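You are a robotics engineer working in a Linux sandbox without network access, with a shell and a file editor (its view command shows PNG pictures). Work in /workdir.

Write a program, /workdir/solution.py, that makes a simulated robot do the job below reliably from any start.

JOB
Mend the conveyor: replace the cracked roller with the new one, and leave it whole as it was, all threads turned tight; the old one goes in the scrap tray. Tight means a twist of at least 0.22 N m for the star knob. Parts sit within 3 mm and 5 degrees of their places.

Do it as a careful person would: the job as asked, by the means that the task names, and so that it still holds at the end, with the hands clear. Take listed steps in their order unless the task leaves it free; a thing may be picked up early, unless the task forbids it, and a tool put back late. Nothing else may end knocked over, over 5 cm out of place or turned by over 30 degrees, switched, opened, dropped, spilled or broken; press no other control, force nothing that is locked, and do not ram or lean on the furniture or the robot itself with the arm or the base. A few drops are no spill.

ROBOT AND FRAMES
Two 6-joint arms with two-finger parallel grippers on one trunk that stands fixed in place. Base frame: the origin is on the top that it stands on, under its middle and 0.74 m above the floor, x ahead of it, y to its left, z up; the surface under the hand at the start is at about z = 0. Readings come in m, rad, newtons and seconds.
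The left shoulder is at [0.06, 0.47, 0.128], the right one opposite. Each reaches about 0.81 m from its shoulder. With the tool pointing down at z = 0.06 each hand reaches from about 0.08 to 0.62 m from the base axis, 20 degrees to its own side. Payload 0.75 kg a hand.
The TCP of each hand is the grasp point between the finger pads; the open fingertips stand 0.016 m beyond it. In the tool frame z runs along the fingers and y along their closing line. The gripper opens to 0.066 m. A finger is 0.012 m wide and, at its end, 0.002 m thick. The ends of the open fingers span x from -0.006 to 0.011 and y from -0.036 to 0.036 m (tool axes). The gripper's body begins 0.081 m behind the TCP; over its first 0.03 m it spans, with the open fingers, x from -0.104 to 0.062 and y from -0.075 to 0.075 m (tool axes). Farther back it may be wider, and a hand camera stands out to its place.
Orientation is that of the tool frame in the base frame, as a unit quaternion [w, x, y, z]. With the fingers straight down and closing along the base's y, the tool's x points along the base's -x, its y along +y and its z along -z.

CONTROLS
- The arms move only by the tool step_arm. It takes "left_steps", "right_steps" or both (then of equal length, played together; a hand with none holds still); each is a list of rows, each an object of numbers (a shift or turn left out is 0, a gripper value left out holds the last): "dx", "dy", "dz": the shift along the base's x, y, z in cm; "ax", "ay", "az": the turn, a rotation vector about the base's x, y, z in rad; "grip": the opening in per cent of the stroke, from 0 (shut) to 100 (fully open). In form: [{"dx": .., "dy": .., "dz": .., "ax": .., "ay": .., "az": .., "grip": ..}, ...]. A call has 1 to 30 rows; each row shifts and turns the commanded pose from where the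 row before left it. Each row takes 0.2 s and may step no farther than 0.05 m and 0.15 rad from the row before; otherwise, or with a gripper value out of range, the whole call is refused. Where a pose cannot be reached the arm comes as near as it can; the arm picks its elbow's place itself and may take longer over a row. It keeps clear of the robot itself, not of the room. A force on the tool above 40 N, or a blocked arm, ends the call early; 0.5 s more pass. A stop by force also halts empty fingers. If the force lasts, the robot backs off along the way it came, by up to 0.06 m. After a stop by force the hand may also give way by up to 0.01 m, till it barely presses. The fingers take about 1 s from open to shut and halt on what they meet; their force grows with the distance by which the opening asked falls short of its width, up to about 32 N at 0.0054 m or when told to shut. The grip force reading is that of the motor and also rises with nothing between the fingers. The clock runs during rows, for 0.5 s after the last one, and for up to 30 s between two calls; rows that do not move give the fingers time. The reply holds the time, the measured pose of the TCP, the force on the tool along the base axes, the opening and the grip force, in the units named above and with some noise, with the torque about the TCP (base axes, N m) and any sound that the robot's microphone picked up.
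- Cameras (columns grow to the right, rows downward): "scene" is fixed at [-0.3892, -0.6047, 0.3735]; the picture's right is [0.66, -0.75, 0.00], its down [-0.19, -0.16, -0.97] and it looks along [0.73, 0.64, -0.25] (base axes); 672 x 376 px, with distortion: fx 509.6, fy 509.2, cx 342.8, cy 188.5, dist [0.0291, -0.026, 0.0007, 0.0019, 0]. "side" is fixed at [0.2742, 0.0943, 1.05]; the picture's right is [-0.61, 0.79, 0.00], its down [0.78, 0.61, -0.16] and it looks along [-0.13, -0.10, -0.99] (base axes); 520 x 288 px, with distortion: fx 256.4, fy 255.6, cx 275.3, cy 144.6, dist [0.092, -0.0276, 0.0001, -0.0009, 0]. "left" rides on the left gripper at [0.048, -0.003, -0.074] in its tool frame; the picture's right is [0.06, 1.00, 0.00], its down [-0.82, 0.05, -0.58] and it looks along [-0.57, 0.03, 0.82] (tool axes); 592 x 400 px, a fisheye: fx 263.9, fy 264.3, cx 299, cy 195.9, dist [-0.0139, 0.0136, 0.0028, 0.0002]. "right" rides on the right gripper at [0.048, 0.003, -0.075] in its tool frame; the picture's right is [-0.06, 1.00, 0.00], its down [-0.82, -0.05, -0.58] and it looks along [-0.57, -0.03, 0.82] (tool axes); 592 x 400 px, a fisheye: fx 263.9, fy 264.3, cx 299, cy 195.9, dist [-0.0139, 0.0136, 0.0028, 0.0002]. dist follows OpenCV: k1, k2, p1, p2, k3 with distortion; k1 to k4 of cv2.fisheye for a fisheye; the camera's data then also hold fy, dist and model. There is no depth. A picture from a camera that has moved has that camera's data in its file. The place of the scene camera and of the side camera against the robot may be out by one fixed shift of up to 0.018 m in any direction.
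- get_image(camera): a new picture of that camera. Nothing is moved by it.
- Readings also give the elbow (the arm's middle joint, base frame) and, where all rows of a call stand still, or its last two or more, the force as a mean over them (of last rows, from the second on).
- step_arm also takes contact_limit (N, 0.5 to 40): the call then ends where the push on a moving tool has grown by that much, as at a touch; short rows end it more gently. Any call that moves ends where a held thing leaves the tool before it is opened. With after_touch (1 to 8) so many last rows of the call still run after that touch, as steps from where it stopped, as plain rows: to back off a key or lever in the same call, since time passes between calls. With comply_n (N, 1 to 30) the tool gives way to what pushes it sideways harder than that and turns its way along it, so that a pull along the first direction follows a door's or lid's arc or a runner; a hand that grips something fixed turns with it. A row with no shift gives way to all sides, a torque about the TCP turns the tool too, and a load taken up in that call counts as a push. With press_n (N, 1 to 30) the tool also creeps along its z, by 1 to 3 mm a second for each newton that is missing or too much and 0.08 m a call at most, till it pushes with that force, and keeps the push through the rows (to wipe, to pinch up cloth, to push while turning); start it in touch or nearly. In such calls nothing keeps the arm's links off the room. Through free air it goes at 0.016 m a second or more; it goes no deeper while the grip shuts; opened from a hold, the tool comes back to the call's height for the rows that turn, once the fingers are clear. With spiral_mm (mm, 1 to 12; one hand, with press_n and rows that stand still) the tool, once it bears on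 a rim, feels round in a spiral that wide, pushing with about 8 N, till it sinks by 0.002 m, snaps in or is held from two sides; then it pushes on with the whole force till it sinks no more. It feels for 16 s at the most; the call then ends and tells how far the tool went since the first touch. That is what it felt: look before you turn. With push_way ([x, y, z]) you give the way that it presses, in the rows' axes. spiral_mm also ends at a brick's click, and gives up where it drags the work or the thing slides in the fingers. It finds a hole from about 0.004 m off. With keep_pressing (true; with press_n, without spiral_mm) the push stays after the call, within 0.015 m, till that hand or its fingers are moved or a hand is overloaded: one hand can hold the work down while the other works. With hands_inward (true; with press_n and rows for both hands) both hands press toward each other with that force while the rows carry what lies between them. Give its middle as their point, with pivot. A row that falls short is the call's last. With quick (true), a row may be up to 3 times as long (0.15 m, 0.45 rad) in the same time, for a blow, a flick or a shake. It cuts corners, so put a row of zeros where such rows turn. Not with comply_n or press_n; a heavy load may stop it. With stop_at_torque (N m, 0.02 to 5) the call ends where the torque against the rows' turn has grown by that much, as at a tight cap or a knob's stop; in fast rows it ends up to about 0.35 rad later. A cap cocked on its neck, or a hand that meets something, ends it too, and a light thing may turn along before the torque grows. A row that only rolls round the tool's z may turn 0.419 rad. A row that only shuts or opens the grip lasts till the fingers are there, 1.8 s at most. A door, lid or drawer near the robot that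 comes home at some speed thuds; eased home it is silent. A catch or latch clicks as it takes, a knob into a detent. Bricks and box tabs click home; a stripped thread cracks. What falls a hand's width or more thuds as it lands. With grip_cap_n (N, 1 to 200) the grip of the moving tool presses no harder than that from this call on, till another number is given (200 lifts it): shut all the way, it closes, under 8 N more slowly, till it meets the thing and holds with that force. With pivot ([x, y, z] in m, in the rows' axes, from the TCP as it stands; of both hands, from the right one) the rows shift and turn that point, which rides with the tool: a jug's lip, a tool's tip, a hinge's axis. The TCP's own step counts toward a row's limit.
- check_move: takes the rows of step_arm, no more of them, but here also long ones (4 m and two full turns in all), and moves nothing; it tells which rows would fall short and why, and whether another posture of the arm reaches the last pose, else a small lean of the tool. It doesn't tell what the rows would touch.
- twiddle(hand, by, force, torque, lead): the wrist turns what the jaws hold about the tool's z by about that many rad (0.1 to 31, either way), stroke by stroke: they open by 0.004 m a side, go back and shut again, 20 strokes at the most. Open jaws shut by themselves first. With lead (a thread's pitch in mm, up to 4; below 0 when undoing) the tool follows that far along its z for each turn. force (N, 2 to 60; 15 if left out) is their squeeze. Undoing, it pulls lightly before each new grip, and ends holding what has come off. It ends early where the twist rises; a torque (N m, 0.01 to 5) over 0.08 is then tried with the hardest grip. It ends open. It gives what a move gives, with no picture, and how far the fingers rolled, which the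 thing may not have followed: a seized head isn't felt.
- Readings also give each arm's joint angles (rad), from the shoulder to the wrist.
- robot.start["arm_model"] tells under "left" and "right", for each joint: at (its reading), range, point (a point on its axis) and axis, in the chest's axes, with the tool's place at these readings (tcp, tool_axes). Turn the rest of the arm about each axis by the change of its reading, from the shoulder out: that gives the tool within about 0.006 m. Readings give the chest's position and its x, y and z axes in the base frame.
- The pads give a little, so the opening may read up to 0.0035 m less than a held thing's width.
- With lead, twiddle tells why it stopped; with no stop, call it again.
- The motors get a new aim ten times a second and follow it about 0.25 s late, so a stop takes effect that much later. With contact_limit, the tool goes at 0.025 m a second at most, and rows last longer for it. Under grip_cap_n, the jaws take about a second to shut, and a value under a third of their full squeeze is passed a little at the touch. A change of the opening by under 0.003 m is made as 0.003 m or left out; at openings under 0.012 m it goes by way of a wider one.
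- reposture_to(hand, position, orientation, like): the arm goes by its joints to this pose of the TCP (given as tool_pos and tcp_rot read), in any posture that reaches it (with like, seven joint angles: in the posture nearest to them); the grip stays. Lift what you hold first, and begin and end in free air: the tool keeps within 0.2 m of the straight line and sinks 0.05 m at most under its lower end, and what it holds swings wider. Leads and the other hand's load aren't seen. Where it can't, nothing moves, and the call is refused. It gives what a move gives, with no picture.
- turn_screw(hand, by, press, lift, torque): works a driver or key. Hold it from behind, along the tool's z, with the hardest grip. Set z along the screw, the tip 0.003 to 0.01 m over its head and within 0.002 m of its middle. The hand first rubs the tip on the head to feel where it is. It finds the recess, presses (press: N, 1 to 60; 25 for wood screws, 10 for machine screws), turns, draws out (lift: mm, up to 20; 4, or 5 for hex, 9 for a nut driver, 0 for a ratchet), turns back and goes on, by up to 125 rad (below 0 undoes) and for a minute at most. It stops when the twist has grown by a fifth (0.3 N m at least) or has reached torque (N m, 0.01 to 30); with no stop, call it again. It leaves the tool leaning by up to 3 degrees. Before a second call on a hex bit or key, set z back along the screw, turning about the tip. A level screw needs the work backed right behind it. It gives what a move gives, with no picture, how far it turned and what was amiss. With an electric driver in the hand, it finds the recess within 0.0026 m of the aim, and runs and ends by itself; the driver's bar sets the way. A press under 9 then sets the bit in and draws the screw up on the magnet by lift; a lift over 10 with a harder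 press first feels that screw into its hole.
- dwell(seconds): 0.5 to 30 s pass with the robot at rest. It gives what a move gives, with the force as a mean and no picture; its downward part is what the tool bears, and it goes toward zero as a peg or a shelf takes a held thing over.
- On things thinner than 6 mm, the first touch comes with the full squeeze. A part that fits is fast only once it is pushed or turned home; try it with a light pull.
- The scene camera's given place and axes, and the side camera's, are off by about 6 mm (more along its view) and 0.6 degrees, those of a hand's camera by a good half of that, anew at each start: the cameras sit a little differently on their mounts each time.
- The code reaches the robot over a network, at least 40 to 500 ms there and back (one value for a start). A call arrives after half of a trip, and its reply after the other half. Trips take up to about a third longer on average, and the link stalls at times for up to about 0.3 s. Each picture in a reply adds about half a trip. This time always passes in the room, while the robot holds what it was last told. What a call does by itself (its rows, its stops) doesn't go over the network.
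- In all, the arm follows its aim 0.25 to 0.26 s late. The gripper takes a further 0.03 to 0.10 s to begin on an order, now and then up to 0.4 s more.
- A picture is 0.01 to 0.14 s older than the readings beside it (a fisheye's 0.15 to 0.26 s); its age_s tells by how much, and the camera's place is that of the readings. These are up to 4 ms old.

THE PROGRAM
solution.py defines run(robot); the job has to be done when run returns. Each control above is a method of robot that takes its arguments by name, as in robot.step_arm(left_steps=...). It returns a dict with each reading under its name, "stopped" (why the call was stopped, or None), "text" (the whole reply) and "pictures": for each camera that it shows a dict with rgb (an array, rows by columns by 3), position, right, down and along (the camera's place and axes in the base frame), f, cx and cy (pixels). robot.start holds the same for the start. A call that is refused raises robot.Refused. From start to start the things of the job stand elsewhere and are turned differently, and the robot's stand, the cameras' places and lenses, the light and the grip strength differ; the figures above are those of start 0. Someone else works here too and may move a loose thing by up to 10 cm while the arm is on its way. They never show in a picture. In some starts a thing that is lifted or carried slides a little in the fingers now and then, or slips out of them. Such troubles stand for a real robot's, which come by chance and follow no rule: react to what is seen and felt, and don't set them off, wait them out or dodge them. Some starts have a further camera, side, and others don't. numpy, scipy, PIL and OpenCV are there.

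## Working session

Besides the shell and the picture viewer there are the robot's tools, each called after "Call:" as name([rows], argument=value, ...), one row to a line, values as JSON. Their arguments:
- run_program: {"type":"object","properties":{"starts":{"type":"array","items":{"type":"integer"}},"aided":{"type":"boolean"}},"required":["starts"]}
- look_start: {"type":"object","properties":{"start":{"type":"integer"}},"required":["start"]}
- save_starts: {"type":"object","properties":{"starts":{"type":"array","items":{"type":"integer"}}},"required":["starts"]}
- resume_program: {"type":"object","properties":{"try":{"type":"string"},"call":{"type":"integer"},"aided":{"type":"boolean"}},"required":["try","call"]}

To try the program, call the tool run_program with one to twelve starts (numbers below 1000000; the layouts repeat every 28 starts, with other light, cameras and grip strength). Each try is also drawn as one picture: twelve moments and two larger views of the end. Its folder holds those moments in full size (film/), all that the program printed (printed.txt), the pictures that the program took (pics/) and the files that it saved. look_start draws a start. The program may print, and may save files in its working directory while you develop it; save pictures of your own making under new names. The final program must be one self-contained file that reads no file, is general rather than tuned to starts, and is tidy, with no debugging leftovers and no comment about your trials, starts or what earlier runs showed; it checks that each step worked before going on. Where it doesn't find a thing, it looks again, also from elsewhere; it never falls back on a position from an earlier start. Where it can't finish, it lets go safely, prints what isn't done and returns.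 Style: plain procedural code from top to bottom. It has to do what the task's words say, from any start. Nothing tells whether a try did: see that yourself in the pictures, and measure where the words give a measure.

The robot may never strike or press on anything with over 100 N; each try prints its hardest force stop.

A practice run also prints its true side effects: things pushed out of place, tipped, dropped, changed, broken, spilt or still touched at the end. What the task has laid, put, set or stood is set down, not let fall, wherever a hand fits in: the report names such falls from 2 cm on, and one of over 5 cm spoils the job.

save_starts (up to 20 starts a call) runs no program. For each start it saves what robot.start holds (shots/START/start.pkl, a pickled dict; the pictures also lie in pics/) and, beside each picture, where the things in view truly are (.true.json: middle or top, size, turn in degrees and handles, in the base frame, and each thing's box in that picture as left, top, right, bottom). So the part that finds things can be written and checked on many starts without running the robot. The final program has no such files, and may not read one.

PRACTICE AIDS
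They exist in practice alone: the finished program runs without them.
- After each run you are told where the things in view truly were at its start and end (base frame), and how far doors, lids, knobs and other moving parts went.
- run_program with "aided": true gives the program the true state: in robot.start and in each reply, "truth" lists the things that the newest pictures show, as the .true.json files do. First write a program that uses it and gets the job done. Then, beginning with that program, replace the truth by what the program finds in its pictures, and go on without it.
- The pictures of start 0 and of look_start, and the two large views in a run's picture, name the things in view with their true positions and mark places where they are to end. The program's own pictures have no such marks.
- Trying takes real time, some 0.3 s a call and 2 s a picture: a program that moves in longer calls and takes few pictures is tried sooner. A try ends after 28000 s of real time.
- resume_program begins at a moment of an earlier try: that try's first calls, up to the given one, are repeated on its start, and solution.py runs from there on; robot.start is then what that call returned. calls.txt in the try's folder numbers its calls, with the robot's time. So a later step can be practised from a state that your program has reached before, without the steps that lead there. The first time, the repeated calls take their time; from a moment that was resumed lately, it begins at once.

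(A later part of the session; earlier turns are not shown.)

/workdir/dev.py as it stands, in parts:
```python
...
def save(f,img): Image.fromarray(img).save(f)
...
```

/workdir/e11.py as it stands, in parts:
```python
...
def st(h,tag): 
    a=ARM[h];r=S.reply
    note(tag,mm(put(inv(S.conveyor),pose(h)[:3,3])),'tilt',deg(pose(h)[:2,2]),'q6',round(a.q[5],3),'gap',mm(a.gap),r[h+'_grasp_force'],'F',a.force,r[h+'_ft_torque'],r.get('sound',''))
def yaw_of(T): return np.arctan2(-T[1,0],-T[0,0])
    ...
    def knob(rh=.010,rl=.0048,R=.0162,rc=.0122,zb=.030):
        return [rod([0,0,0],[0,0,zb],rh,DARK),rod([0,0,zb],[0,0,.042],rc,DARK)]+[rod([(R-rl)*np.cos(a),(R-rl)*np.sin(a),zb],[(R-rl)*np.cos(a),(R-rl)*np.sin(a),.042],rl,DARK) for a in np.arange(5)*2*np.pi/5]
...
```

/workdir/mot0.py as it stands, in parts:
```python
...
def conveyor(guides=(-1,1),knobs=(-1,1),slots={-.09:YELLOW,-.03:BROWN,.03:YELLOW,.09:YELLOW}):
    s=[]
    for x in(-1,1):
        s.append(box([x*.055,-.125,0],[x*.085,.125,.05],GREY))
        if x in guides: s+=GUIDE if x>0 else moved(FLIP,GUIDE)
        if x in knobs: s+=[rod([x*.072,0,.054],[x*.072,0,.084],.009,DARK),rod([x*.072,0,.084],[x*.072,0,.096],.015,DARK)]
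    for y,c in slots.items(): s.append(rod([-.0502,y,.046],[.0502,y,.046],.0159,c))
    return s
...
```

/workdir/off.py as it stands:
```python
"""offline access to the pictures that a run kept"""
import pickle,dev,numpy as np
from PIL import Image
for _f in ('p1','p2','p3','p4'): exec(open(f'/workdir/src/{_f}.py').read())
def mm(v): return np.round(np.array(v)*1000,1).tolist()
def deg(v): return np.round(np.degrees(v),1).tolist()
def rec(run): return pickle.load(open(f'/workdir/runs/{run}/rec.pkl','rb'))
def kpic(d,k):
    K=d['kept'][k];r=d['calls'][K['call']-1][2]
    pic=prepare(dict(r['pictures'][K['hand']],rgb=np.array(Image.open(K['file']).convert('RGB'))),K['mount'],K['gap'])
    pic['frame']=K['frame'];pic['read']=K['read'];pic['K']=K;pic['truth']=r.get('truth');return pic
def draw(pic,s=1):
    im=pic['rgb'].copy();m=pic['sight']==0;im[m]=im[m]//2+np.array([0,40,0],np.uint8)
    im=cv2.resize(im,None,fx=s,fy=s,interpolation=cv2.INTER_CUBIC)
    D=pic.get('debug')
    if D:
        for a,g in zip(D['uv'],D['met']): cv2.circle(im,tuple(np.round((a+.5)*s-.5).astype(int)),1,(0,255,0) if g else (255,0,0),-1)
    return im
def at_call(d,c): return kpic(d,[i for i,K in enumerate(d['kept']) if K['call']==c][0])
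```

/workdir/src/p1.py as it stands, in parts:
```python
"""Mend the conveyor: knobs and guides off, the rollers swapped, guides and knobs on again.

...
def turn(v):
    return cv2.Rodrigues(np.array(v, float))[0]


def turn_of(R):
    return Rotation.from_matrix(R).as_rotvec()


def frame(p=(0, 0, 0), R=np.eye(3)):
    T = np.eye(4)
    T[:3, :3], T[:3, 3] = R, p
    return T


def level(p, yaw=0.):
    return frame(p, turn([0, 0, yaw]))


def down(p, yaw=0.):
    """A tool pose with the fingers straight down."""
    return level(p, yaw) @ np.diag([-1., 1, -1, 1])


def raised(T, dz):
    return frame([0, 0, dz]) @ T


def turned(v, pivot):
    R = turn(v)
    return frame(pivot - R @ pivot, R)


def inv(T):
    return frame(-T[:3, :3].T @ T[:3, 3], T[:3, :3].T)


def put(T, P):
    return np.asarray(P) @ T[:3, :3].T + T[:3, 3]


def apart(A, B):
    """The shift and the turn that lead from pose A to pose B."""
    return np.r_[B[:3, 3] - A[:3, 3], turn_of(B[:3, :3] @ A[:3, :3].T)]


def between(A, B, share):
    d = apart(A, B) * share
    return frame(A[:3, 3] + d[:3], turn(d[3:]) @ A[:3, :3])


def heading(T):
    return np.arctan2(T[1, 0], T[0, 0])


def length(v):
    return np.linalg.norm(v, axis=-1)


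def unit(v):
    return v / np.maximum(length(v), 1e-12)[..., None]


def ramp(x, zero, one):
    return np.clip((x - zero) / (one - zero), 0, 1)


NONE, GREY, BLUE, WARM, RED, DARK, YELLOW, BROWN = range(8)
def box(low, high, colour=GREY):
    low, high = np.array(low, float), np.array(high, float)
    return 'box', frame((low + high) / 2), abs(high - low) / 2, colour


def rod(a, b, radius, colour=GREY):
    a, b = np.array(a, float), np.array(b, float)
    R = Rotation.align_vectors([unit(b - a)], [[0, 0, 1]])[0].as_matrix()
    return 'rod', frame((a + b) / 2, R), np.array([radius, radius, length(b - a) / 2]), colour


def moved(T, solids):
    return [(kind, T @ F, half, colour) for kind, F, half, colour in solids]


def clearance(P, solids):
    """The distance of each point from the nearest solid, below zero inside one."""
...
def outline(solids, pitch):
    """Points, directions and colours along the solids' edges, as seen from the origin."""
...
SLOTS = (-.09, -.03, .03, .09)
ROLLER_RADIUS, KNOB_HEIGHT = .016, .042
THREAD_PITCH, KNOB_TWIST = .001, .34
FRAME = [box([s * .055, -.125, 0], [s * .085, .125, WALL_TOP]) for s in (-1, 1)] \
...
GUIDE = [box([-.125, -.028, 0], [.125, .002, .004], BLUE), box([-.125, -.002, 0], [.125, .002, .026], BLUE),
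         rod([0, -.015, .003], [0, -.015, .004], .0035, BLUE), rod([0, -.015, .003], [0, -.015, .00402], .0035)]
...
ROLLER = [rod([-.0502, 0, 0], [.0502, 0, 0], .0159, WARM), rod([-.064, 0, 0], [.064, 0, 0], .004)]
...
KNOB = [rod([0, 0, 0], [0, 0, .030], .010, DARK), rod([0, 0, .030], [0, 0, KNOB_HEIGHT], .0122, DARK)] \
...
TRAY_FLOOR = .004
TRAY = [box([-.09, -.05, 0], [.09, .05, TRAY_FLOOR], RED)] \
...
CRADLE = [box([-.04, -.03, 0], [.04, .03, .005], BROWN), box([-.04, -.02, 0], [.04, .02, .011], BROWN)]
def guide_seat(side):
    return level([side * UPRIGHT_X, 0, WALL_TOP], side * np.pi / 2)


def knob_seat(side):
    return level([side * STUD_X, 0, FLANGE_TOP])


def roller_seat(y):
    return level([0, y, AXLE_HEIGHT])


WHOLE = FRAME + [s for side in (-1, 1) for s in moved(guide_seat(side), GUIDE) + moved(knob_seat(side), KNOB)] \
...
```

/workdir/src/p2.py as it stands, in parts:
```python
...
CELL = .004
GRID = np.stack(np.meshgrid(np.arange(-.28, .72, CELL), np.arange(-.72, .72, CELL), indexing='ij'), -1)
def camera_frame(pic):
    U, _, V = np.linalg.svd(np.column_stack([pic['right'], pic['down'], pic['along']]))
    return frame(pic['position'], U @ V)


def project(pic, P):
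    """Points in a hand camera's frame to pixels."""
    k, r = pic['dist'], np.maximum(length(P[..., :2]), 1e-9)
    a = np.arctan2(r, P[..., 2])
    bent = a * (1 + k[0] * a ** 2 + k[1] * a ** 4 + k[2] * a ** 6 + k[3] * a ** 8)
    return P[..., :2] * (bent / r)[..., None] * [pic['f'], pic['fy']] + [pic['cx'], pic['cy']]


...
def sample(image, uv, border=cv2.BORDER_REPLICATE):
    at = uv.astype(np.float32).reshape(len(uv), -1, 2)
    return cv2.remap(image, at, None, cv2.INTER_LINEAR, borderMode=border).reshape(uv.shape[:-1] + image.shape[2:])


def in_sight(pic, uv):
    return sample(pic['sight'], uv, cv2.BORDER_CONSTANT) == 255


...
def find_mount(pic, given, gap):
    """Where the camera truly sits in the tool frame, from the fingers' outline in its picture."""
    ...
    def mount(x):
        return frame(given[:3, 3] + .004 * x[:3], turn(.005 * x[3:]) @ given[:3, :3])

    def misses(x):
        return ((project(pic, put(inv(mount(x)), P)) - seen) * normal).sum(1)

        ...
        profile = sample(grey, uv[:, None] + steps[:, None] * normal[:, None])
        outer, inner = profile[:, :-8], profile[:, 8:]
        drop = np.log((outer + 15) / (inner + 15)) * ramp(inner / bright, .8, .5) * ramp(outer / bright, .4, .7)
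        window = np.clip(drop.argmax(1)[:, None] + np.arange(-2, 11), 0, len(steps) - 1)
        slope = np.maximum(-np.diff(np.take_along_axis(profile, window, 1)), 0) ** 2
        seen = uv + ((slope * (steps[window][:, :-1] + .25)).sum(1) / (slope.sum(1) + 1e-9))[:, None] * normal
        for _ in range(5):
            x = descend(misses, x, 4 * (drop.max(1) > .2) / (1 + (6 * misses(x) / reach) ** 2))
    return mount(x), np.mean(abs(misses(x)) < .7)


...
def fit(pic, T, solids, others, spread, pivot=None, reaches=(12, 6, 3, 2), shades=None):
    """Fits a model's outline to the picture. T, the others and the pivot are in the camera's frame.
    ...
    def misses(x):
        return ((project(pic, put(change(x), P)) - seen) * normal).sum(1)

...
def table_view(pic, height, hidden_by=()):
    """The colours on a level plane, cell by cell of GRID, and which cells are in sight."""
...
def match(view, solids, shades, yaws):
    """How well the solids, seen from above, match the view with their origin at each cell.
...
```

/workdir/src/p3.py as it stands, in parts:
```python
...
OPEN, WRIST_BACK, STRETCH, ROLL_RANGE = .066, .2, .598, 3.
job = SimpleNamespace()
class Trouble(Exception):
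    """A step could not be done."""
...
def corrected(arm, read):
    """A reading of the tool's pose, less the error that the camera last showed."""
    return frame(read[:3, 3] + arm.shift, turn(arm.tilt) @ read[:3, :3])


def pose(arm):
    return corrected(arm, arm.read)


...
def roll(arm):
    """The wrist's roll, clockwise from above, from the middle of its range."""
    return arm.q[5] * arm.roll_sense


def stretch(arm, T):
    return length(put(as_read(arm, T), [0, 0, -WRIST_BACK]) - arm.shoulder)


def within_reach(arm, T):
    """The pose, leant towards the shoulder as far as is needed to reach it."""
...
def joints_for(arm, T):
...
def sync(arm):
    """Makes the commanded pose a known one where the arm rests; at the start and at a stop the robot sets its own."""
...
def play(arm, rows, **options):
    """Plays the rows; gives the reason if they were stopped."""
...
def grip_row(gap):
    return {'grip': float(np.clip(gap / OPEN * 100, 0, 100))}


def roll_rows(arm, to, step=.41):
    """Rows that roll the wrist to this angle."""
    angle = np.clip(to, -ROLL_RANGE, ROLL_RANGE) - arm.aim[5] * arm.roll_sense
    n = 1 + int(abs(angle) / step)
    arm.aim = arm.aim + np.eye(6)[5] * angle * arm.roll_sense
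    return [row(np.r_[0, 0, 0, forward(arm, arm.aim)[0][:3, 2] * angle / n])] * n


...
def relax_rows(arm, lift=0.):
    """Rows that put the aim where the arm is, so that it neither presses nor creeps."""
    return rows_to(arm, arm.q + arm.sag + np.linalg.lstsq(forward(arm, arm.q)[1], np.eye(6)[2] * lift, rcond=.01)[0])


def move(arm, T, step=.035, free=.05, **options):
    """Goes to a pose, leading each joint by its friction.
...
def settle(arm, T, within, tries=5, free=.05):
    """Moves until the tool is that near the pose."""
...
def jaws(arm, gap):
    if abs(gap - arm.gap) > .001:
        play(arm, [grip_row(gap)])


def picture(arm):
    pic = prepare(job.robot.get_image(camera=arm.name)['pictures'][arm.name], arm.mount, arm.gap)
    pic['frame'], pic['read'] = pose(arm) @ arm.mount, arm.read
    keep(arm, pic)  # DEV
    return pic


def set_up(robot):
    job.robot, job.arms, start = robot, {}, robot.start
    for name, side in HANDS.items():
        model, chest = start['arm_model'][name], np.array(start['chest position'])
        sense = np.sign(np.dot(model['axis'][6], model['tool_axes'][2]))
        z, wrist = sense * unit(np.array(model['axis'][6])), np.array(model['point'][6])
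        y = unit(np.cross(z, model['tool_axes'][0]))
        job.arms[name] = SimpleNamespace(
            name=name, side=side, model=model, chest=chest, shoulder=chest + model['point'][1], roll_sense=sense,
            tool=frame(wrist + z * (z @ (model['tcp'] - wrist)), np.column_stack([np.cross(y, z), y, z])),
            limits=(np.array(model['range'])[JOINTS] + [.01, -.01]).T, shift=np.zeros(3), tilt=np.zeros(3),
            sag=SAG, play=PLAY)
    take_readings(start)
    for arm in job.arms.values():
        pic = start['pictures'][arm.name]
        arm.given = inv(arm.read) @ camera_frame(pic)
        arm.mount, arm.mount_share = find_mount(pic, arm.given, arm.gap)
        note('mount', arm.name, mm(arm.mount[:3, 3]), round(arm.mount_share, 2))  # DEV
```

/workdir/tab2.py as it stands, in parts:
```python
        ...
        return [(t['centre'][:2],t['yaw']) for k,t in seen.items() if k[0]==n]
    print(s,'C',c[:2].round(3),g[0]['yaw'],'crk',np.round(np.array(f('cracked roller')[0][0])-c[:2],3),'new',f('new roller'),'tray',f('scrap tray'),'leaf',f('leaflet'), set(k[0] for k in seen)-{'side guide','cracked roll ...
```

```bash
cd /workdir && python3 - <<'E'
p=open('src/p3.py').read()
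p=p.replace('''        arm.given = inv(arm.read) @ camera_frame(pic)
        arm.mount, arm.mount_share = find_mount(pic, arm.given, arm.gap)
        note('mount', arm.name, mm(arm.mount[:3, 3]), round(arm.mount_share, 2))  # DEV
''','''        arm.mount = find_mount(pic, inv(arm.read) @ camera_frame(pic), arm.gap)
        note('mount', arm.name, mm(arm.mount[:3, 3]))  # DEV
''')
open('src/p3.py','w').write(p)
p=open('src/p2.py').read()
p=p.replace("    return mount(x), np.mean(abs(misses(x)) < .7)\n","    return mount(x) if np.mean(abs(misses(x)) < .7) > .5 else given\n")
open('src/p2.py','w').write(p)
E
cat > src/p4.py <<'E'

# ---------------------------------------------------------------- what is known of the things

TILTS = [(frame(R=turn([a, 0, 0]) @ turn([0, 0, flip])), .2 * abs(a))
         for a in np.radians([0, 7, -7, 14, -14, 21, -21, 28, -28]) for flip in (0, np.pi)]
KNOB_GRIP = KNOB_HEIGHT + .004

# Of each kind: its solids and colour; the heights of its origin and of its face when it lies on the table;
# the yaws and twists to try when searching; the turns that leave it the same and the ways to hold it, each with a
# cost; its width in the jaws and the opening to take it; how it may shift in them; the height that clears its seat;
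# the room to leave round it on the table.
KINDS = {
    'knob': dict(
        solids=KNOB, colour=DARK, rest=0., face=.036, yaws=[0.], twists=np.radians([0, 36, 18, 54]),
        turns=[(level([0, 0, 0], a), 0) for a in np.arange(5) * 2 * np.pi / 5],
        holds=[(down([0, 0, KNOB_GRIP], -1.03), 0)], width=.0305, opening=.046,
        shifts=[.003, .003, .003, .06, .06, .3], clear=.018, margin=.04),
    'guide': dict(
        solids=GUIDE, colour=BLUE, rest=0., face=.008, yaws=np.radians(range(0, 180, 5)), twists=[0, np.pi],
        turns=[(np.eye(4), 0)], holds=[(down([0, 0, .029], a) @ frame([-.012, 0, 0]), 0) for a in (0, np.pi)],
        width=.0034, opening=.022, shifts=[.004, .001, .002, .03, .05, .02], clear=.021, margin=.032),
    'roller': dict(
        solids=ROLLER, colour=WARM, rest=ROLLER_RADIUS, face=.02, yaws=np.radians(range(0, 180, 10)), twists=[0],
        turns=TILTS, holds=[(down([x, 0, .008]), 4 * abs(x)) for x in (0, -.015, .015)], width=.031, opening=.041,
        shifts=[.005, .0015, .003, 1e-4, .06, .03], clear=.024, margin=.04),
    'tray': dict(solids=TRAY, colour=RED, rest=0., face=.02, yaws=np.radians(range(0, 180, 10)), twists=[0]),
    'cradle': dict(solids=CRADLE, colour=BROWN, rest=0., face=.008, yaws=np.radians(range(0, 180, 15)), twists=[0]),
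}

ROBOT = [rod([0, 0, 0], [0, 0, .095], .042), rod([0, 0, .09], [-.15, 0, .56], .02),
         box([-.26, -.08, .52], [-.06, .08, .7])] \
    + [s for y in (-.47, .47) for s in (rod([.06, y, 0], [.06, y, .025], .11), rod([.06, y, 0], [.06, y, .2], .062),
                                        box([-.15, y - .06, 0], [0, y + .06, .06]))]
TABLE = [box([-2, -2, -1], [2, 2, 0])]


def add_thing(name, kind, seat=None, **changes):
    """state is 'seated' (in the conveyor), 'held', 'loose' or 'lost'; pose is where it was last seen."""
    thing = SimpleNamespace(**{'sought': KINDS[kind]['colour'], **KINDS[kind], **changes}, name=name, kind=kind,
                            seat=seat, pose=seat, place=None, state='lost' if seat is None else 'seated')
    job.things.append(thing)
    return thing


def held_thing():
    return next((t for t in job.things if t.state == 'held'), None)


def solids_of(state, but=None):
    return [s for t in job.things if t.state == state and t is not but for s in moved(t.pose, t.solids)]


def obstacles(but=None):
    return ROBOT + moved(job.conveyor, FRAME) + solids_of('seated', but) + solids_of('loose', but)


def hand_points(gap):
    """Points on the outside of the hand, in the tool frame."""
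    depths = np.linspace(-.017, .072, 13)
    marks = [-.017, .005, .028, .05, .072]
    fingers = [[np.interp(d, marks, xs), side * (gap / 2 + np.interp(d, marks, [.002, .012, .021, .025, .025])), -d]
               for d in depths for side in (-1, 1)
               for xs in ([-.004, -.01, -.018, -.028, -.02], [.01, .016, .024, .032, .025])]
    blocks = [([-.022, .025], np.linspace(-.078, .078, 7), [-.072, -.1]), ([.064], [-.012, .012], [-.07, -.09]),
              ([-.106, -.08, -.055], [-.028, 0, .028], [-.1, -.125, -.15]), ([-.035, .035], [-.035, .035], [-.15, -.2])]
    return np.vstack([fingers] + [np.stack(np.meshgrid(*b), -1).reshape(-1, 3) for b in blocks])


def surface_points(thing):
    return outline(moved(frame([0, 0, -1]), thing.solids), .015)[0] + [0, 0, 1]


# ---------------------------------------------------------------- planning the hands' ways

def backed(T, distance):
    return T @ frame([0, 0, -distance])


def choose(arm, options, gap, thing):
    """The index of the best of (tool pose, cost): clear of things, within reach and with little turning."""
    poses = np.array([T for T, _ in options])
    P = np.einsum('nij,pj->npi', poses[:, :3, :3], hand_points(gap)) + poses[:, None, :3, 3]
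    room = np.minimum(clearance(P, obstacles(thing)).min(1), 4 * P[..., 2].min(1))
    # The leaflet leans behind the conveyor, so the hand keeps out of that space as far as it can.
    x, y, z = put(inv(job.conveyor), P).T
    behind = np.clip(np.minimum(x - z / 2 - .13, .35 - abs(y + .05)).max(0), 0, None)
    costs = np.interp(room, [-.1, 0, .005, .02], [4, .05, .01, 0]) + 3 * behind + [
        cost + 12 * max(0, stretch(arm, raised(T, .03)) - .58) + .004 * length(apart(pose(arm), T)[3:])
        for T, cost in options]
    for i in np.argsort(costs):
        if abs(joints_for(arm, poses[i])[5]) < ROLL_RANGE - .2:
            note('choose', i, 'of', len(options), 'room', mm(room[i]), 'stretch', mm(stretch(arm, poses[i])), 'lean', deg(poses[i][:2, 2]))  # DEV
            return i
    return np.argmin(costs)


def travel(arm, T):
    """Goes up, across and down to a pose, as low as keeps the hand and its load clear of everything."""
    sync(arm)
    thing, here = held_thing(), pose(arm)
    P = hand_points(arm.gap)
    if thing:
        P = np.vstack([P, put(thing.in_hand, surface_points(thing))])
    solids = TABLE + (ROBOT if job.conveyor is None else obstacles())
    ahead = max(here[0, 3], T[0, 3])
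    best = None
    for height in np.arange(.06, .25, .015):
        A, B = (raised(F, max(0, height - F[2, 3])) for F in (here, T))
        detours = [[frame(np.r_[x, F[1:3, 3]], F[:3, :3])] for x in (ahead, max(ahead, .2)) for F in (A, B)]
        for via in [[]] + detours:
            way = [A] + via + [B]
            poses = [between(F, G, s) for F, G in zip(way, way[1:]) for s in np.linspace(0, 1, 12)]
            room = clearance(np.array([put(F, P) for F in poses]), solids).min()
            merit = min(room, .016) - .01 * height - .001 * len(via)
            if best is None or merit > best[0]:
                best = merit, way, room
            if room > .016:
                break
        if best[2] > .016:
            break
    note('travel', arm.name, 'room', mm(best[2]), [mm(F[:3, 3]) for F in best[1]])  # DEV
    for F in best[1] + [T]:
        d = apart(pose(arm), within_reach(arm, F))
        if length(d[:3]) > .005 or length(d[3:]) > .03:
            stopped = move(arm, F, .025 if thing else .035)
            check_hold(arm)
            if stopped:
                raise Trouble(f'the {arm.name} hand was stopped on its way')


def park(arm):
    travel(arm, down([.25, .38 * arm.side, .24]))


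def use(arm):
    """Only one hand is over the work at a time."""
    if job.active is not arm:
        park(job.active)
        job.active = arm


def nearer_arm(*poses):
    return min(job.arms.values(), key=lambda arm: max(length(T[:2, 3] - arm.shoulder[:2]) for T in poses))


# ---------------------------------------------------------------- looking

NARROW, WIDE = (12, 6, 3, 2), (30, 15, 7, 3, 2)
VIEWPOINTS = ((.17, .2), (.24, .08), (.12, .27))


def in_the_way(pic, but=None):
    """Everything known that may hide something in this picture."""
    load = held_thing()
    return obstacles(but) + (moved(pic['frame'] @ inv(job.active.mount) @ load.in_hand, load.solids) if load else [])


def fit_in_room(pic, T, solids, others, spread, **options):
    """fit, with poses in the base frame."""
    C = inv(pic['frame'])
    T, count, share = fit(pic, C @ T, solids, moved(C, others), np.array(spread), **options)
    return pic['frame'] @ T, count, share


def take_error(arm, pic, seen_at):
    """Corrects the arm's readings so that the conveyor in this picture is where it belongs."""
    pic['frame'] = job.conveyor @ inv(seen_at) @ pic['frame']
    true = pic['frame'] @ inv(arm.mount)
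    arm.shift, arm.tilt = true[:3, 3] - pic['read'][:3, 3], turn_of(true[:3, :3] @ pic['read'][:3, :3].T)
    pic['frame'] = corrected(arm, pic['read']) @ arm.mount


def locate_hand(arm, pic, but=None, least=30):
    """Fits the conveyor, but for one part, to correct the arm's readings. Tells whether enough of it was seen."""
    solids = FRAME + moved(inv(job.conveyor), solids_of('seated', but))
    others = [s for t in job.things if t.state == 'held' for s in moved(pose(arm) @ t.in_hand, t.solids)]
    others += solids_of('loose') + (moved(but.pose, but.solids) if but and but.state == 'seated' else [])
    for spread, reaches in (([.004] * 3 + [.015] * 3, NARROW), ([.01] * 3 + [.04] * 3, WIDE)):
        T, count, share = fit_in_room(pic, job.conveyor, solids, others, spread, reaches=reaches,
                                      pivot=inv(arm.mount)[:3, 3], shades=[BLUE, WARM])
        if count >= least and share > .6:
            take_error(arm, pic, T)
            note('locate', arm.name, count, round(share, 2), mm(arm.shift), deg(arm.tilt), 'at', mm(put(inv(job.conveyor), pose(arm)[:3, 3])), 'roll', round(roll(arm), 1))  # DEV
            return True
        if least == 30: note('locate FAILED', count, round(share, 2))  # DEV
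    return False


def located_picture(arm, but=None):
    """A picture in which the conveyor shows where the hand is; taken from higher up if need be."""
    for height in (0, .025, .025):
        if height:
            lift(arm, height)
        pic = picture(arm)
        if locate_hand(arm, pic, but):
            return pic
    raise Trouble('the conveyor is not seen where it should be')


def measure(pic, thing, T, shift=.006):
    """Fits a thing that lies near this pose. Gives its pose and how well it is seen, from 0 to 1."""
    middle = np.mean([F[:3, 3] for _, F, _, _ in thing.solids[:2]], 0)
    spread = [shift, shift, 1.7 * shift, .02, .02, .3 if thing.kind == 'knob' else .1]
    best = T, 0
    for reaches in (NARROW, WIDE):
        for twist in thing.twists:
            start = T @ turned([0, 0, twist], middle * (thing.kind == 'guide') * 2)
            found, count, share = fit_in_room(pic, start, thing.solids, in_the_way(pic, thing), spread,
                                              pivot=put(inv(pic['frame']) @ start, middle), reaches=reaches)
            best = max(best, (found, share * ramp(count, 8, 24)), key=lambda pair: pair[1])
            if best[1] > .85:
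                return best
    return best


def spot(pics, thing):
    """Searches these pictures for a thing on the table, nearest to where it was first. Tells whether it was found."""
    local = put(inv(job.conveyor), np.dstack([GRID, 0 * GRID[..., 0]]))
    cost = np.where((abs(local[..., 1]) < .62) & (abs(local[..., 0]) < .42), 0., 9.)
    if thing.pose is not None:
        cost += np.minimum(length(GRID - thing.pose[:2, 3]), .25)
    guesses = []
    for pic in pics:
        view = table_view(pic, thing.face, in_the_way(pic, thing))[0]
        scores, yaws = match(view, thing.solids, {thing.colour: thing.sought}, thing.yaws)
        for _ in range(3):
            cell = np.unravel_index((scores - cost).argmax(), scores.shape)
            if scores[cell] > .2:
                guesses.append((scores[cell] - cost[cell], pic, level(np.r_[GRID[cell], thing.rest], yaws[cell])))
            scores[length(GRID - GRID[cell]) < .04] = 0
    for score, pic, T in sorted(guesses, key=lambda guess: -guess[0])[:5]:
        T, quality = measure(pic, thing, T, .008)
        note('spot', thing.name, round(score, 2), round(quality, 2), mm(T[:3, 3]), deg(heading(T)))  # DEV
        if quality > .55:
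            thing.state, thing.pose = 'loose', level(np.r_[T[:2, 3], thing.rest], heading(T))
            return True
    return False


def look_round(arm, x, y):
    """Three pictures from high above that cover the table on the arm's side and in the middle."""
    use(arm)
    if not held_thing():
        jaws(arm, OPEN)
    pics = []
    for pitch in (.3, -.15, -.6):
        T = frame(R=turn([0, -pitch, 0])) @ down([0, 0, 0])
        T = frame(np.array([x, y * arm.side, .38]) - put(T, arm.mount[:3, 3])) @ T
        if pics:
            move(arm, T)
        else:
            travel(arm, T)
        pics.append(picture(arm))
    return pics


def search(arm, thing):
    """Looks for a thing: first all round where it was, then over the whole table."""
    if not held_thing():
        jaws(arm, OPEN)
    for yaw in (0, 2.1, -2.1) if thing.pose is not None else ():
        views = [(down(np.r_[thing.pose[:2, 3] + [x, y], .17], yaw), length([x, y]))
                 for x in (-.05, 0, .05) for y in (-.05, 0, .05)]
        travel(arm, views[choose(arm, views, arm.gap, None)][0])
        if spot([picture(arm)], thing):
            return
    for x, y in VIEWPOINTS:
        for each in [arm] + [other for other in job.arms.values() if other is not arm and not held_thing()]:
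            if spot(look_round(each, x, y), thing):
                return
    raise Trouble(f'the {thing.name} is not found')


def look_at(arm, thing):
    """Measures a loose thing anew and tells whether it lies where it was thought to; if not, finds it again."""
    pic, before = picture(arm), thing.pose
    located = locate_hand(arm, pic, least=100)
    T, quality = measure(pic, thing, before)
    note('look', thing.name, round(quality, 2), mm(apart(before, T)[:3]), deg(apart(before, T)[3:]), located)  # DEV
    if quality < .55:
        if not spot([pic], thing):
            search(arm, thing)
        return False
    thing.pose = level(T[:3, 3], heading(T))
    if not located:
        # Without the conveyor in sight, the table under the thing tells the hand's height.
        arm.shift = arm.shift + [0, 0, thing.rest - T[2, 3]]
        thing.pose[2, 3] = thing.rest
    return length(T[:2, 3] - before[:2, 3]) < .015


def view_conveyor(arm):
    """Looks round until the conveyor is seen. Gives the pictures, the best of them and the conveyor's pose in it."""
    for x, y in VIEWPOINTS:
        pics, guesses, best = look_round(arm, x, y), [], (150, None, None)
        for pic in pics:
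            scores, yaws = match(table_view(pic, .055)[0], WHOLE, {BLUE: BLUE, WARM: WARM},
                                 np.radians(range(-90, 90, 6)))
            cell = np.unravel_index(scores.argmax(), scores.shape)
            guesses.append((scores[cell], pic, level(np.r_[GRID[cell], 0], yaws[cell])))
        for score, pic, T in sorted(guesses, key=lambda guess: -guess[0])[:2]:
            T, count, share = fit_in_room(pic, T, WHOLE, [], [.015] * 3 + [.06] * 3, shades=[BLUE, WARM],
                                          reaches=(18, 9, 5, 3, 2))
            note('conveyor', arm.name, round(score, 2), count, round(share, 2), mm(T[:3, 3]), deg(turn_of(T[:3, :3])))  # DEV
            if score > .2 and share > .55 and count > best[0]:
                best = count, pic, T
        if best[1] is not None:
            return pics, best[1], best[2]
    raise Trouble('the conveyor is not found')


def cracked_slot(pics):
    """The slot whose roller is brown rather than yellow, or None if that is not plain."""
    hues = []
    for y in SLOTS:
        P = put(job.conveyor, [[x, y + side, .059] for x in np.linspace(-.03, .03, 15) for side in (-.005, 0, .005)])
        rgb = []
        for pic in pics:
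            uv = project(pic, put(inv(pic['frame']), P))
            rgb.append(sample(pic['image'], uv)[in_sight(pic, uv)])
        r, g, b = np.vstack(rgb).T
        warm = r > 1.2 * b + 5
        hues.append(np.median((r - g)[warm] / (r - b)[warm]) if warm.sum() > 15 else np.nan)
    if np.isnan(hues).any() or np.diff(np.sort(hues))[-1] < .06:
        return None
    return SLOTS[np.argmax(hues)]


def coloured_cells(pic, hidden_by=()):
    """The cells of the table in which something coloured is seen, and all that are seen."""
    view, seen = table_view(pic, .008, hidden_by)
    return cv2.blur(view[..., [BLUE, WARM, RED]].max(-1), (3, 3)) > .15, seen


def survey():
    """Finds the conveyor, its cracked roller and the bare parts of the table. Gives the slot and the pictures."""
    views = [view_conveyor(arm) for arm in job.arms.values()]
    # The hands' places are read better than their tilts, so the conveyor is placed by where it sees them.
    read = np.array([pic['read'][:3, 3] for _, pic, _ in views])
    local = np.array([put(inv(T), pic['read'][:3, 3]) for _, pic, T in views])
    yaw = np.arctan2(*(read[0] - read[1])[1::-1]) - np.arctan2(*(local[0] - local[1])[1::-1])
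    job.conveyor = level((read - put(level([0, 0, 0], yaw), local)).mean(0) * [1, 1, 0], yaw)
    pics = []
    for arm, (more, best, T) in zip(job.arms.values(), views):
        take_error(arm, best, T)
        note('error', arm.name, mm(arm.shift), deg(arm.tilt), mm(job.conveyor[:3, 3]), deg(heading(job.conveyor)))  # DEV
        pics += [dict(pic, frame=corrected(arm, pic['read']) @ arm.mount) for pic in more]
    job.bare = np.any([seen & ~coloured for coloured, seen in map(coloured_cells, pics)], 0)
    for x, y in VIEWPOINTS[1:]:
        if cracked_slot(pics) is None:
            pics += look_round(job.active, x, y)
    if cracked_slot(pics) is None:
        raise Trouble('no roller is seen to be cracked')
    return cracked_slot(pics), pics


# ---------------------------------------------------------------- taking and laying

def holds(arm, thing):
    return max(.0015, thing.width - .006) < arm.gap < thing.width + .006


def check_hold(arm):
    thing = held_thing()
    if thing and not holds(arm, thing):
        thing.state, thing.pose = 'lost', pose(arm) @ thing.in_hand
        raise Trouble(f'the {thing.name} has left the fingers')


def measure_held(arm, pic, thing):
    """Sees how the thing lies in the fingers."""
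    T, best = inv(arm.mount) @ thing.in_hand, (None, 0, 0)
    middle = put(inv(arm.mount), [.003, 0, .01])
    for twist in thing.twists if thing.kind == 'knob' else [0]:
        for reaches in ((8, 4, 2, 2), (24, 12, 6, 3, 2)):
            found = fit(pic, T @ level([0, 0, 0], twist), thing.solids, moved(inv(pic['frame']), obstacles(thing)),
                        np.array(thing.shifts) * (reaches[0] / 8) ** .5, middle, reaches)
            best = max(best, found, key=lambda f: f[1])
            if found[2] > .8:
                break
    note('held', thing.name, best[1], round(best[2], 2), mm(apart(thing.in_hand, arm.mount @ (T if best[0] is None else best[0]))[:3]), deg(apart(thing.in_hand, arm.mount @ (T if best[0] is None else best[0]))[3:]), 'is', mm((arm.mount @ (T if best[0] is None else best[0]))[:3, 3]))  # DEV
    if best[1] >= 15 and best[2] > .35:
        thing.in_hand = arm.mount @ best[0]


def plan_hold(arm, thing):
    """Chooses how to hold the thing where it lies; gives the tool's pose."""
    ways = [(S, H, a + b) for S, a in thing.turns for H, b in thing.holds]
    S, H, _ = ways[choose(arm, [(thing.pose @ S @ H, cost) for S, H, cost in ways], thing.opening, thing)]
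    thing.in_hand = inv(H)
    return thing.pose @ S @ H


def reach_over(arm, thing):
    """Brings the hand, opened for the thing, just over it and sees exactly where it is now."""
    for _ in range(6):
        use(arm)
        if thing.state == 'lost':
            search(arm, thing)
        elif thing.state == 'seated':
            jaws(arm, thing.opening)
            travel(arm, backed(plan_hold(arm, thing), .045))
            located_picture(arm)
            return
        else:
            jaws(arm, OPEN)
            travel(arm, backed(plan_hold(arm, thing), .085))
            if look_at(arm, thing):
                jaws(arm, thing.opening)
                travel(arm, backed(plan_hold(arm, thing), .045))
                if look_at(arm, thing):
                    return
    raise Trouble(f'the {thing.name} is not seen clearly')


def close_round(arm, thing, T):
    """Brings the open fingers down round the thing, to this pose, and grips it."""
    if length(apart(pose(arm), T)[:3]) > .015:
        settle(arm, backed(T, .027), .0015, 3)
        move(arm, T, .008, free=.003, contact_limit=25)
    settle(arm, T, .0013, 3, free=.006)
    if length(apart(pose(arm), T)[:3]) > .005:
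        raise Trouble(f'the fingers do not get round the {thing.name}')
    off = inv(pose(arm)) @ T
    jaws(arm, max(0, thing.width - .01))
    if not holds(arm, thing):
        raise Trouble(f'the {thing.name} is not in the fingers')
    return off


def lift(arm, height):
    move(arm, raised(pose(arm), height), .008, free=.003)
    check_hold(arm)


def grasp(arm, thing):
    """Takes a thing from its seat or from wherever it lies."""
    reach_over(arm, thing)
    T = plan_hold(arm, thing)
    thing.in_hand = close_round(arm, thing, T) @ thing.in_hand
    note('grasped', thing.name, mm(arm.gap), job.reply[arm.name + '_grasp_force'])  # DEV
    thing.state = 'held'
    lift(arm, thing.clear)


def lower(arm, T, beyond):
    """Steps down to a pose, and that far beyond it, until the load bears. Gives the height left above the pose."""
    aim, unloaded = pose(arm)[2, 3] - T[2, 3], np.inf
    while True:
        aim -= .004
        stopped = move(arm, raised(T, aim), .005, free=.0022)
        check_hold(arm)
        left, unloaded = pose(arm)[2, 3] - T[2, 3], min(unloaded, arm.force[2])
        note('  lower', mm(aim), mm(apart(T, pose(arm))[:3]), arm.force)  # DEV
        if stopped or aim < -beyond or left - aim > .007 or (left - aim > .002 and arm.force[2] > unloaded + 6):
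            return left


def let_go(arm, thing, state):
    thing.state, thing.pose = state, pose(arm) @ thing.in_hand
    play(arm, relax_rows(arm) + [grip_row(thing.opening)])
    move(arm, backed(pose(arm), .045), .012, free=.006)


def aim_load(arm, thing, target):
    """The pose to give the held thing at a target, among those that come to the same."""
    ways = [(target @ S @ inv(thing.in_hand), cost) for S, cost in thing.turns]
    return target @ thing.turns[choose(arm, ways, thing.opening, thing)][0]


def set_down(arm, thing, target):
    """Lowers the held thing from above the target until it rests, and lets go."""
    T = target @ inv(thing.in_hand)
    settle(arm, raised(T, .014), .003, 2, free=.006)
    left = lower(arm, T, .02)
    note('laid', thing.name, mm(left))  # DEV
    let_go(arm, thing, 'loose')
    thing.pose = level(np.r_[thing.pose[:2, 3], target[2, 3]], heading(thing.pose))


def choose_place(arm, thing):
    """Reserves a bare place on the table for a part, near its seat and with room round it for the hand."""
    solids = obstacles(thing) + [s for t in job.things if t.place is not None and t is not thing
                                 for s in moved(t.place, t.solids)]
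    floor = np.dstack([GRID, 0 * GRID[..., 0]])
    local, reach = put(inv(job.conveyor), floor), length(GRID - arm.shoulder[:2])
    free = job.bare & (local[..., 0] > -.37) & (local[..., 0] < .12) & (abs(local[..., 1]) < .55)
    free &= np.minimum(clearance(floor + [0, 0, .003], solids), clearance(floor + [0, 0, .018], solids)) > .001
    free = cv2.distanceTransform(free.astype(np.uint8), cv2.DIST_L2, 5) * CELL
    cells = np.argwhere((free > .01) & (reach > .2) & (reach < .56))
    at = floor[tuple(cells.T)]
    above = np.min([clearance(at + [0, 0, z], solids) - r for z, r in ((.12, .04), (.17, .09), (.27, .09))], 0)
    cost = .03 * length(at - thing.seat[:3, 3]) + .2 * np.maximum(abs(reach[tuple(cells.T)] - .38) - .12, 0)
    best = -1, 0, None
    for yaw in (0, np.pi / 6, -np.pi / 6, np.pi / 2) if thing.kind == 'guide' else (0,):
        start = level([0, 0, thing.rest], heading(thing.seat) + yaw)
        offsets = np.unique(np.round(put(start, surface_points(thing))[:, :2] / CELL).astype(int), axis=0)
        index = np.clip(cells[:, None] + offsets, 0, np.array(free.shape) - 1)
        room = np.minimum(free[index[..., 0], index[..., 1]].min(1), above)
        merit = np.minimum(room, thing.margin) - cost - .004 * abs(yaw)
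        if len(merit) and merit.max() > best[0]:
            best = merit.max(), room[merit.argmax()], frame(at[merit.argmax()]) @ start
    if best[1] < .008:
        raise Trouble(f'there is no room to lay the {thing.name}')
    thing.place = best[2]
    note('place', thing.name, mm(thing.place[:2, 3]), deg(heading(thing.place)), 'room', mm(best[1]))  # DEV


def lay_aside(arm, thing):
    """Lays the held thing at its place on the table, or at another if something has come there."""
    for _ in range(4):
        if thing.place is None:
            choose_place(arm, thing)
        travel(arm, raised(aim_load(arm, thing, thing.place), .055) @ inv(thing.in_hand))
        pic = picture(arm)
        measure_held(arm, pic, thing)
        taken = cv2.erode(coloured_cells(pic, in_the_way(pic))[0].astype(np.uint8), np.ones((5, 5))) > 0
        job.bare &= ~taken
        cells = np.c_[GRID[taken], np.full(taken.sum(), .01)]
        if not (clearance(cells, moved(thing.place, thing.solids)) < .022).any():
            return set_down(arm, thing, aim_load(arm, thing, thing.place))
        note('PLACE TAKEN', taken.sum())  # DEV
        thing.place = None
    raise Trouble(f'no bare place is found for the {thing.name}')


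def bring_home(arm, thing, target):
    """Lowers the held thing onto or into its seat; where it stays too high, tries a little to the side."""
    travel(arm, raised(target, thing.clear + .02) @ inv(thing.in_hand))
    measure_held(arm, located_picture(arm), thing)
    for x, y in ((0, 0), (0, 0), (.0015, 0), (-.0015, 0), (0, .002), (0, -.002)):
        aside = frame(job.conveyor[:3, :3] @ [x, y, 0]) @ target
        settle(arm, raised(aside, thing.clear) @ inv(thing.in_hand), .002, 3)
        measure_held(arm, located_picture(arm), thing)
        T = aside @ inv(thing.in_hand)
        settle(arm, raised(T, thing.clear), .0007)
        left = lower(arm, T, .003)
        note('home', thing.name, mm(left), mm(apart(target, pose(arm) @ thing.in_hand)[:3]))  # DEV
        if left < .0028:
            return
        lift(arm, thing.clear - left)
    raise Trouble(f'the {thing.name} does not go into its seat')


def sits_home(arm, thing):
    """Looks whether a part that was let go sits in its seat."""
    jaws(arm, OPEN)
    T, quality = measure(located_picture(arm, thing), thing, thing.seat, .003)
    off = apart(thing.seat, T)
    note('check', thing.name, round(quality, 2), mm(off[:3]), deg(off[3:]))  # DEV
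    if quality < .5:
        return False
    home = length(off[:2]) < .003 and abs(off[2]) < .003
    thing.pose = thing.seat if home else T
    return home


# ---------------------------------------------------------------- the knobs

HALF_STROKE, THREAD_LENGTH = 2.8, .0062


def along_guide(arm, p):
    """Of the two tool poses here whose camera looks along the guide, the one wound back farther."""
    poses = [down(p, heading(job.conveyor) + a) for a in (-np.pi / 2, np.pi / 2)]
    rolls = [joints_for(arm, T)[5] * arm.roll_sense for T in poses]
    return poses[np.argmin([r if abs(r) < ROLL_RANGE - .2 else 9 for r in rolls])]


def reach_knob(arm, knob):
    use(arm)
    jaws(arm, OPEN)
    travel(arm, along_guide(arm, put(knob.seat, [0, 0, KNOB_HEIGHT + .05])))


def regrip(arm, knob, angle):
    """Opens, rolls the wrist to this angle, centres the fingers on the knob's head and grips it."""
    if play(arm, relax_rows(arm) + [grip_row(knob.opening)] + relax_rows(arm, .003) + roll_rows(arm, angle)):
        raise Trouble(f'the fingers catch beside the {knob.name}')
    close_round(arm, knob, down(put(knob.pose, [0, 0, KNOB_GRIP]), heading(pose(arm)) + np.pi))


def turn_knob(arm, knob, to, step=.41, **options):
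    """Rolls the wrist to this angle with the knob, and keeps count of its height on the thread."""
    before = roll(arm)
    stopped = play(arm, roll_rows(arm, to, step), **options)
    knob.rise = min(knob.rise - (roll(arm) - before) * THREAD_PITCH / (2 * np.pi), THREAD_LENGTH)
    knob.pose = raised(knob.seat, max(knob.rise, 0))
    note('turned', round(roll(arm) - before, 2), 'rise', mm(knob.rise), mm(put(inv(knob.seat), pose(arm)[:3, 3])), 'gap', mm(arm.gap), 'twist', round(arm.twist, 2), 'lag', mm((arm.aim - arm.q)[5] * arm.roll_sense), arm.force)  # DEV
    return stopped


def comes_off(arm, knob):
    """Pulls lightly at the gripped knob, and lifts it off if it is free."""
    start = pose(arm)
    for pull in (.005, .011):
        move(arm, raised(start, pull), free=0)
        note('pull', mm(pull), mm(pose(arm)[2, 3] - start[2, 3]), arm.force)  # DEV
        if pose(arm)[2, 3] < start[2, 3] + pull / 2 or not holds(arm, knob):
            return False
    knob.state, knob.in_hand = 'held', inv(start) @ down(put(knob.pose, [0, 0, KNOB_GRIP]), heading(start) + np.pi) \
        @ inv(knob.holds[0][0])
    lift(arm, knob.clear - .008)
    return True


def unscrew(arm, knob):
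    reach_knob(arm, knob)
    located_picture(arm)
    for _ in range(14):
        regrip(arm, knob, HALF_STROKE)
        turn_knob(arm, knob, -HALF_STROKE)
        if knob.rise > THREAD_LENGTH - .001 and comes_off(arm, knob):
            return
    raise Trouble(f'the {knob.name} does not come off')


def start_thread(arm, knob):
    """Sets the held knob on its stud and turns it until a light pull shows that the thread has taken."""
    start = raised(knob.seat, THREAD_LENGTH)
    for _ in range(4):
        T = along_guide(arm, put(start, [0, 0, KNOB_GRIP]))
        bring_home(arm, knob, level(start[:3, 3], heading(T @ knob.in_hand)))
        knob.state, knob.rise = 'seated', THREAD_LENGTH
        turn_knob(arm, knob, HALF_STROKE, .2, stop_at_torque=.2)
        if not comes_off(arm, knob):
            return
    raise Trouble(f'the thread of the {knob.name} does not take')


def tighten(arm, knob):
    """Turns on in small steps. Tells whether the knob bore the full twist twice running."""
    firm = 0
    for n in range(20):
        turn_knob(arm, knob, arm.aim[5] * arm.roll_sense + (.015 if firm else .05))
        firm = firm + 1 if arm.twist > KNOB_TWIST else 0
        if firm == 2 or (n > 5 and arm.twist < .1):
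            break
    return firm == 2


def screw_down(arm, knob):
    """Runs the knob down its thread, slowly near the end, and tightens it."""
    for _ in range(14):
        regrip(arm, knob, -HALF_STROKE)
        if turn_knob(arm, knob, HALF_STROKE, .41 if knob.rise > .002 else .15, stop_at_torque=.15):
            if roll(arm) > HALF_STROKE - .6:
                regrip(arm, knob, 0.)
            if tighten(arm, knob):
                play(arm, relax_rows(arm) + [grip_row(knob.opening)])
                return lift(arm, .045)
    raise Trouble(f'the {knob.name} does not get tight')


# ---------------------------------------------------------------- the steps of the job

def take_off(thing):
    arm = job.fitter
    if thing.state == 'seated' and thing.kind == 'knob':
        unscrew(arm, thing)
    elif thing.state != 'loose':
        grasp(arm, thing)
    if thing.state == 'held':
        lay_aside(arm, thing)


def scrap(roller):
    arm, tray = nearer_arm(job.tray.pose), job.tray
    grasp(arm, roller)
    for _ in range(5):
        # The tray is first seen from aside, where the roller does not hide it.
        away = unit(job.conveyor[:2, 3] - tray.pose[:2, 3])
        views = [(down(np.r_[tray.pose[:2, 3] + .15 * away, .16], np.arctan2(away[1], away[0]) + a), 0)
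                 for a in (-1., 1.)]
        travel(arm, views[choose(arm, views, arm.gap, roller)][0])
        if not look_at(arm, tray):
            continue
        inside = raised(tray.pose, TRAY_FLOOR + ROLLER_RADIUS)
        travel(arm, raised(aim_load(arm, roller, inside), .065) @ inv(roller.in_hand))
        measure_held(arm, picture(arm), roller)
        if look_at(arm, tray):
            return set_down(arm, roller, aim_load(arm, roller, raised(tray.pose, TRAY_FLOOR + ROLLER_RADIUS)))
    raise Trouble(f'the {tray.name} is not seen clearly')


def put_in(thing):
    arm = job.fitter if thing.kind == 'guide' else nearer_arm(thing.pose, thing.seat)
    grasp(arm, thing)
    bring_home(arm, thing, aim_load(arm, thing, thing.seat))
    let_go(arm, thing, 'seated')
    if not sits_home(arm, thing):
        raise Trouble(f'the {thing.name} does not sit right')


def put_on(knob):
    arm = job.fitter
    if knob.state == 'seated':
        reach_knob(arm, knob)
        located_picture(arm, knob)
    else:
        grasp(arm, knob)
        start_thread(arm, knob)
    screw_down(arm, knob)
    reach_knob(arm, knob)
    if not sits_home(arm, knob) and knob.rise > .0015:
        take_off(knob)
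        raise Trouble(f'the {knob.name} was tight before it was down')


def free_hand(arm):
    """Lays down what the hand holds, or else opens it and draws it back."""
    thing = held_thing()
    if thing and holds(arm, thing):
        lift(arm, .03)
        return lay_aside(arm, thing)
    if thing:
        thing.state, thing.pose = 'lost', pose(arm) @ thing.in_hand
    play(arm, relax_rows(arm) + [grip_row(min(OPEN, arm.gap + .012))])
    move(arm, backed(pose(arm), .05), .012, free=.006)


def persist(step, thing):
    """Does a step, and begins it anew after a trouble."""
    for attempt in range(6):
        try:
            note('=====', step.__name__, thing.name)  # DEV
            if attempt:
                free_hand(job.active)
            return step(thing)
        except Trouble as trouble:
            note('TROUBLE', trouble)  # DEV
            if attempt == 5:
                raise


def plan_job():
    """Finds all the things and gives the steps of the job."""
    slot, pics = survey()
    ends = (('near', -1), ('far', 1))
    knobs = [add_thing(f'{end} knob', 'knob', job.conveyor @ knob_seat(side), rise=0.) for end, side in ends]
    guides = [add_thing(f'{end} guide', 'guide', job.conveyor @ guide_seat(side)) for end, side in ends]
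    for y in set(SLOTS) - {slot}:
        add_thing('roller', 'roller', job.conveyor @ roller_seat(y))
    # The cracked roller only goes in the tray, so it may also be held aslant.
    old = add_thing('cracked roller', 'roller', job.conveyor @ roller_seat(slot), sought=BROWN, holds=[
        (frame([x, 0, 0], turn([0, b, 0])) @ down([0, 0, .008]), 2 * abs(x) + .1 * abs(b))
        for x in (0, -.02, .02) for b in np.radians([0, 12, -12, 24, -24, 34, -34])])
    new, job.tray = add_thing('new roller', 'roller', sought=YELLOW), add_thing('scrap tray', 'tray')
    new.seat = old.seat
    spot(pics, add_thing('cradle', 'cradle'))
    for thing in (new, job.tray):
        if not spot(pics, thing):
            search(job.active, thing)
    job.fitter = nearer_arm(*[knob.seat for knob in knobs])
    for thing in guides + knobs:
        choose_place(job.fitter, thing)
    return [(take_off, thing) for thing in knobs + guides] + [(scrap, old), (put_in, new)] \
        + [(put_in, guide) for guide in guides[::-1]] + [(put_on, knob) for knob in knobs[::-1]]


def run(robot):
    set_up(robot)
    job.conveyor, job.things, job.active = None, [], job.arms['right']
    steps = None
    try:
        steps = plan_job()
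        while steps:
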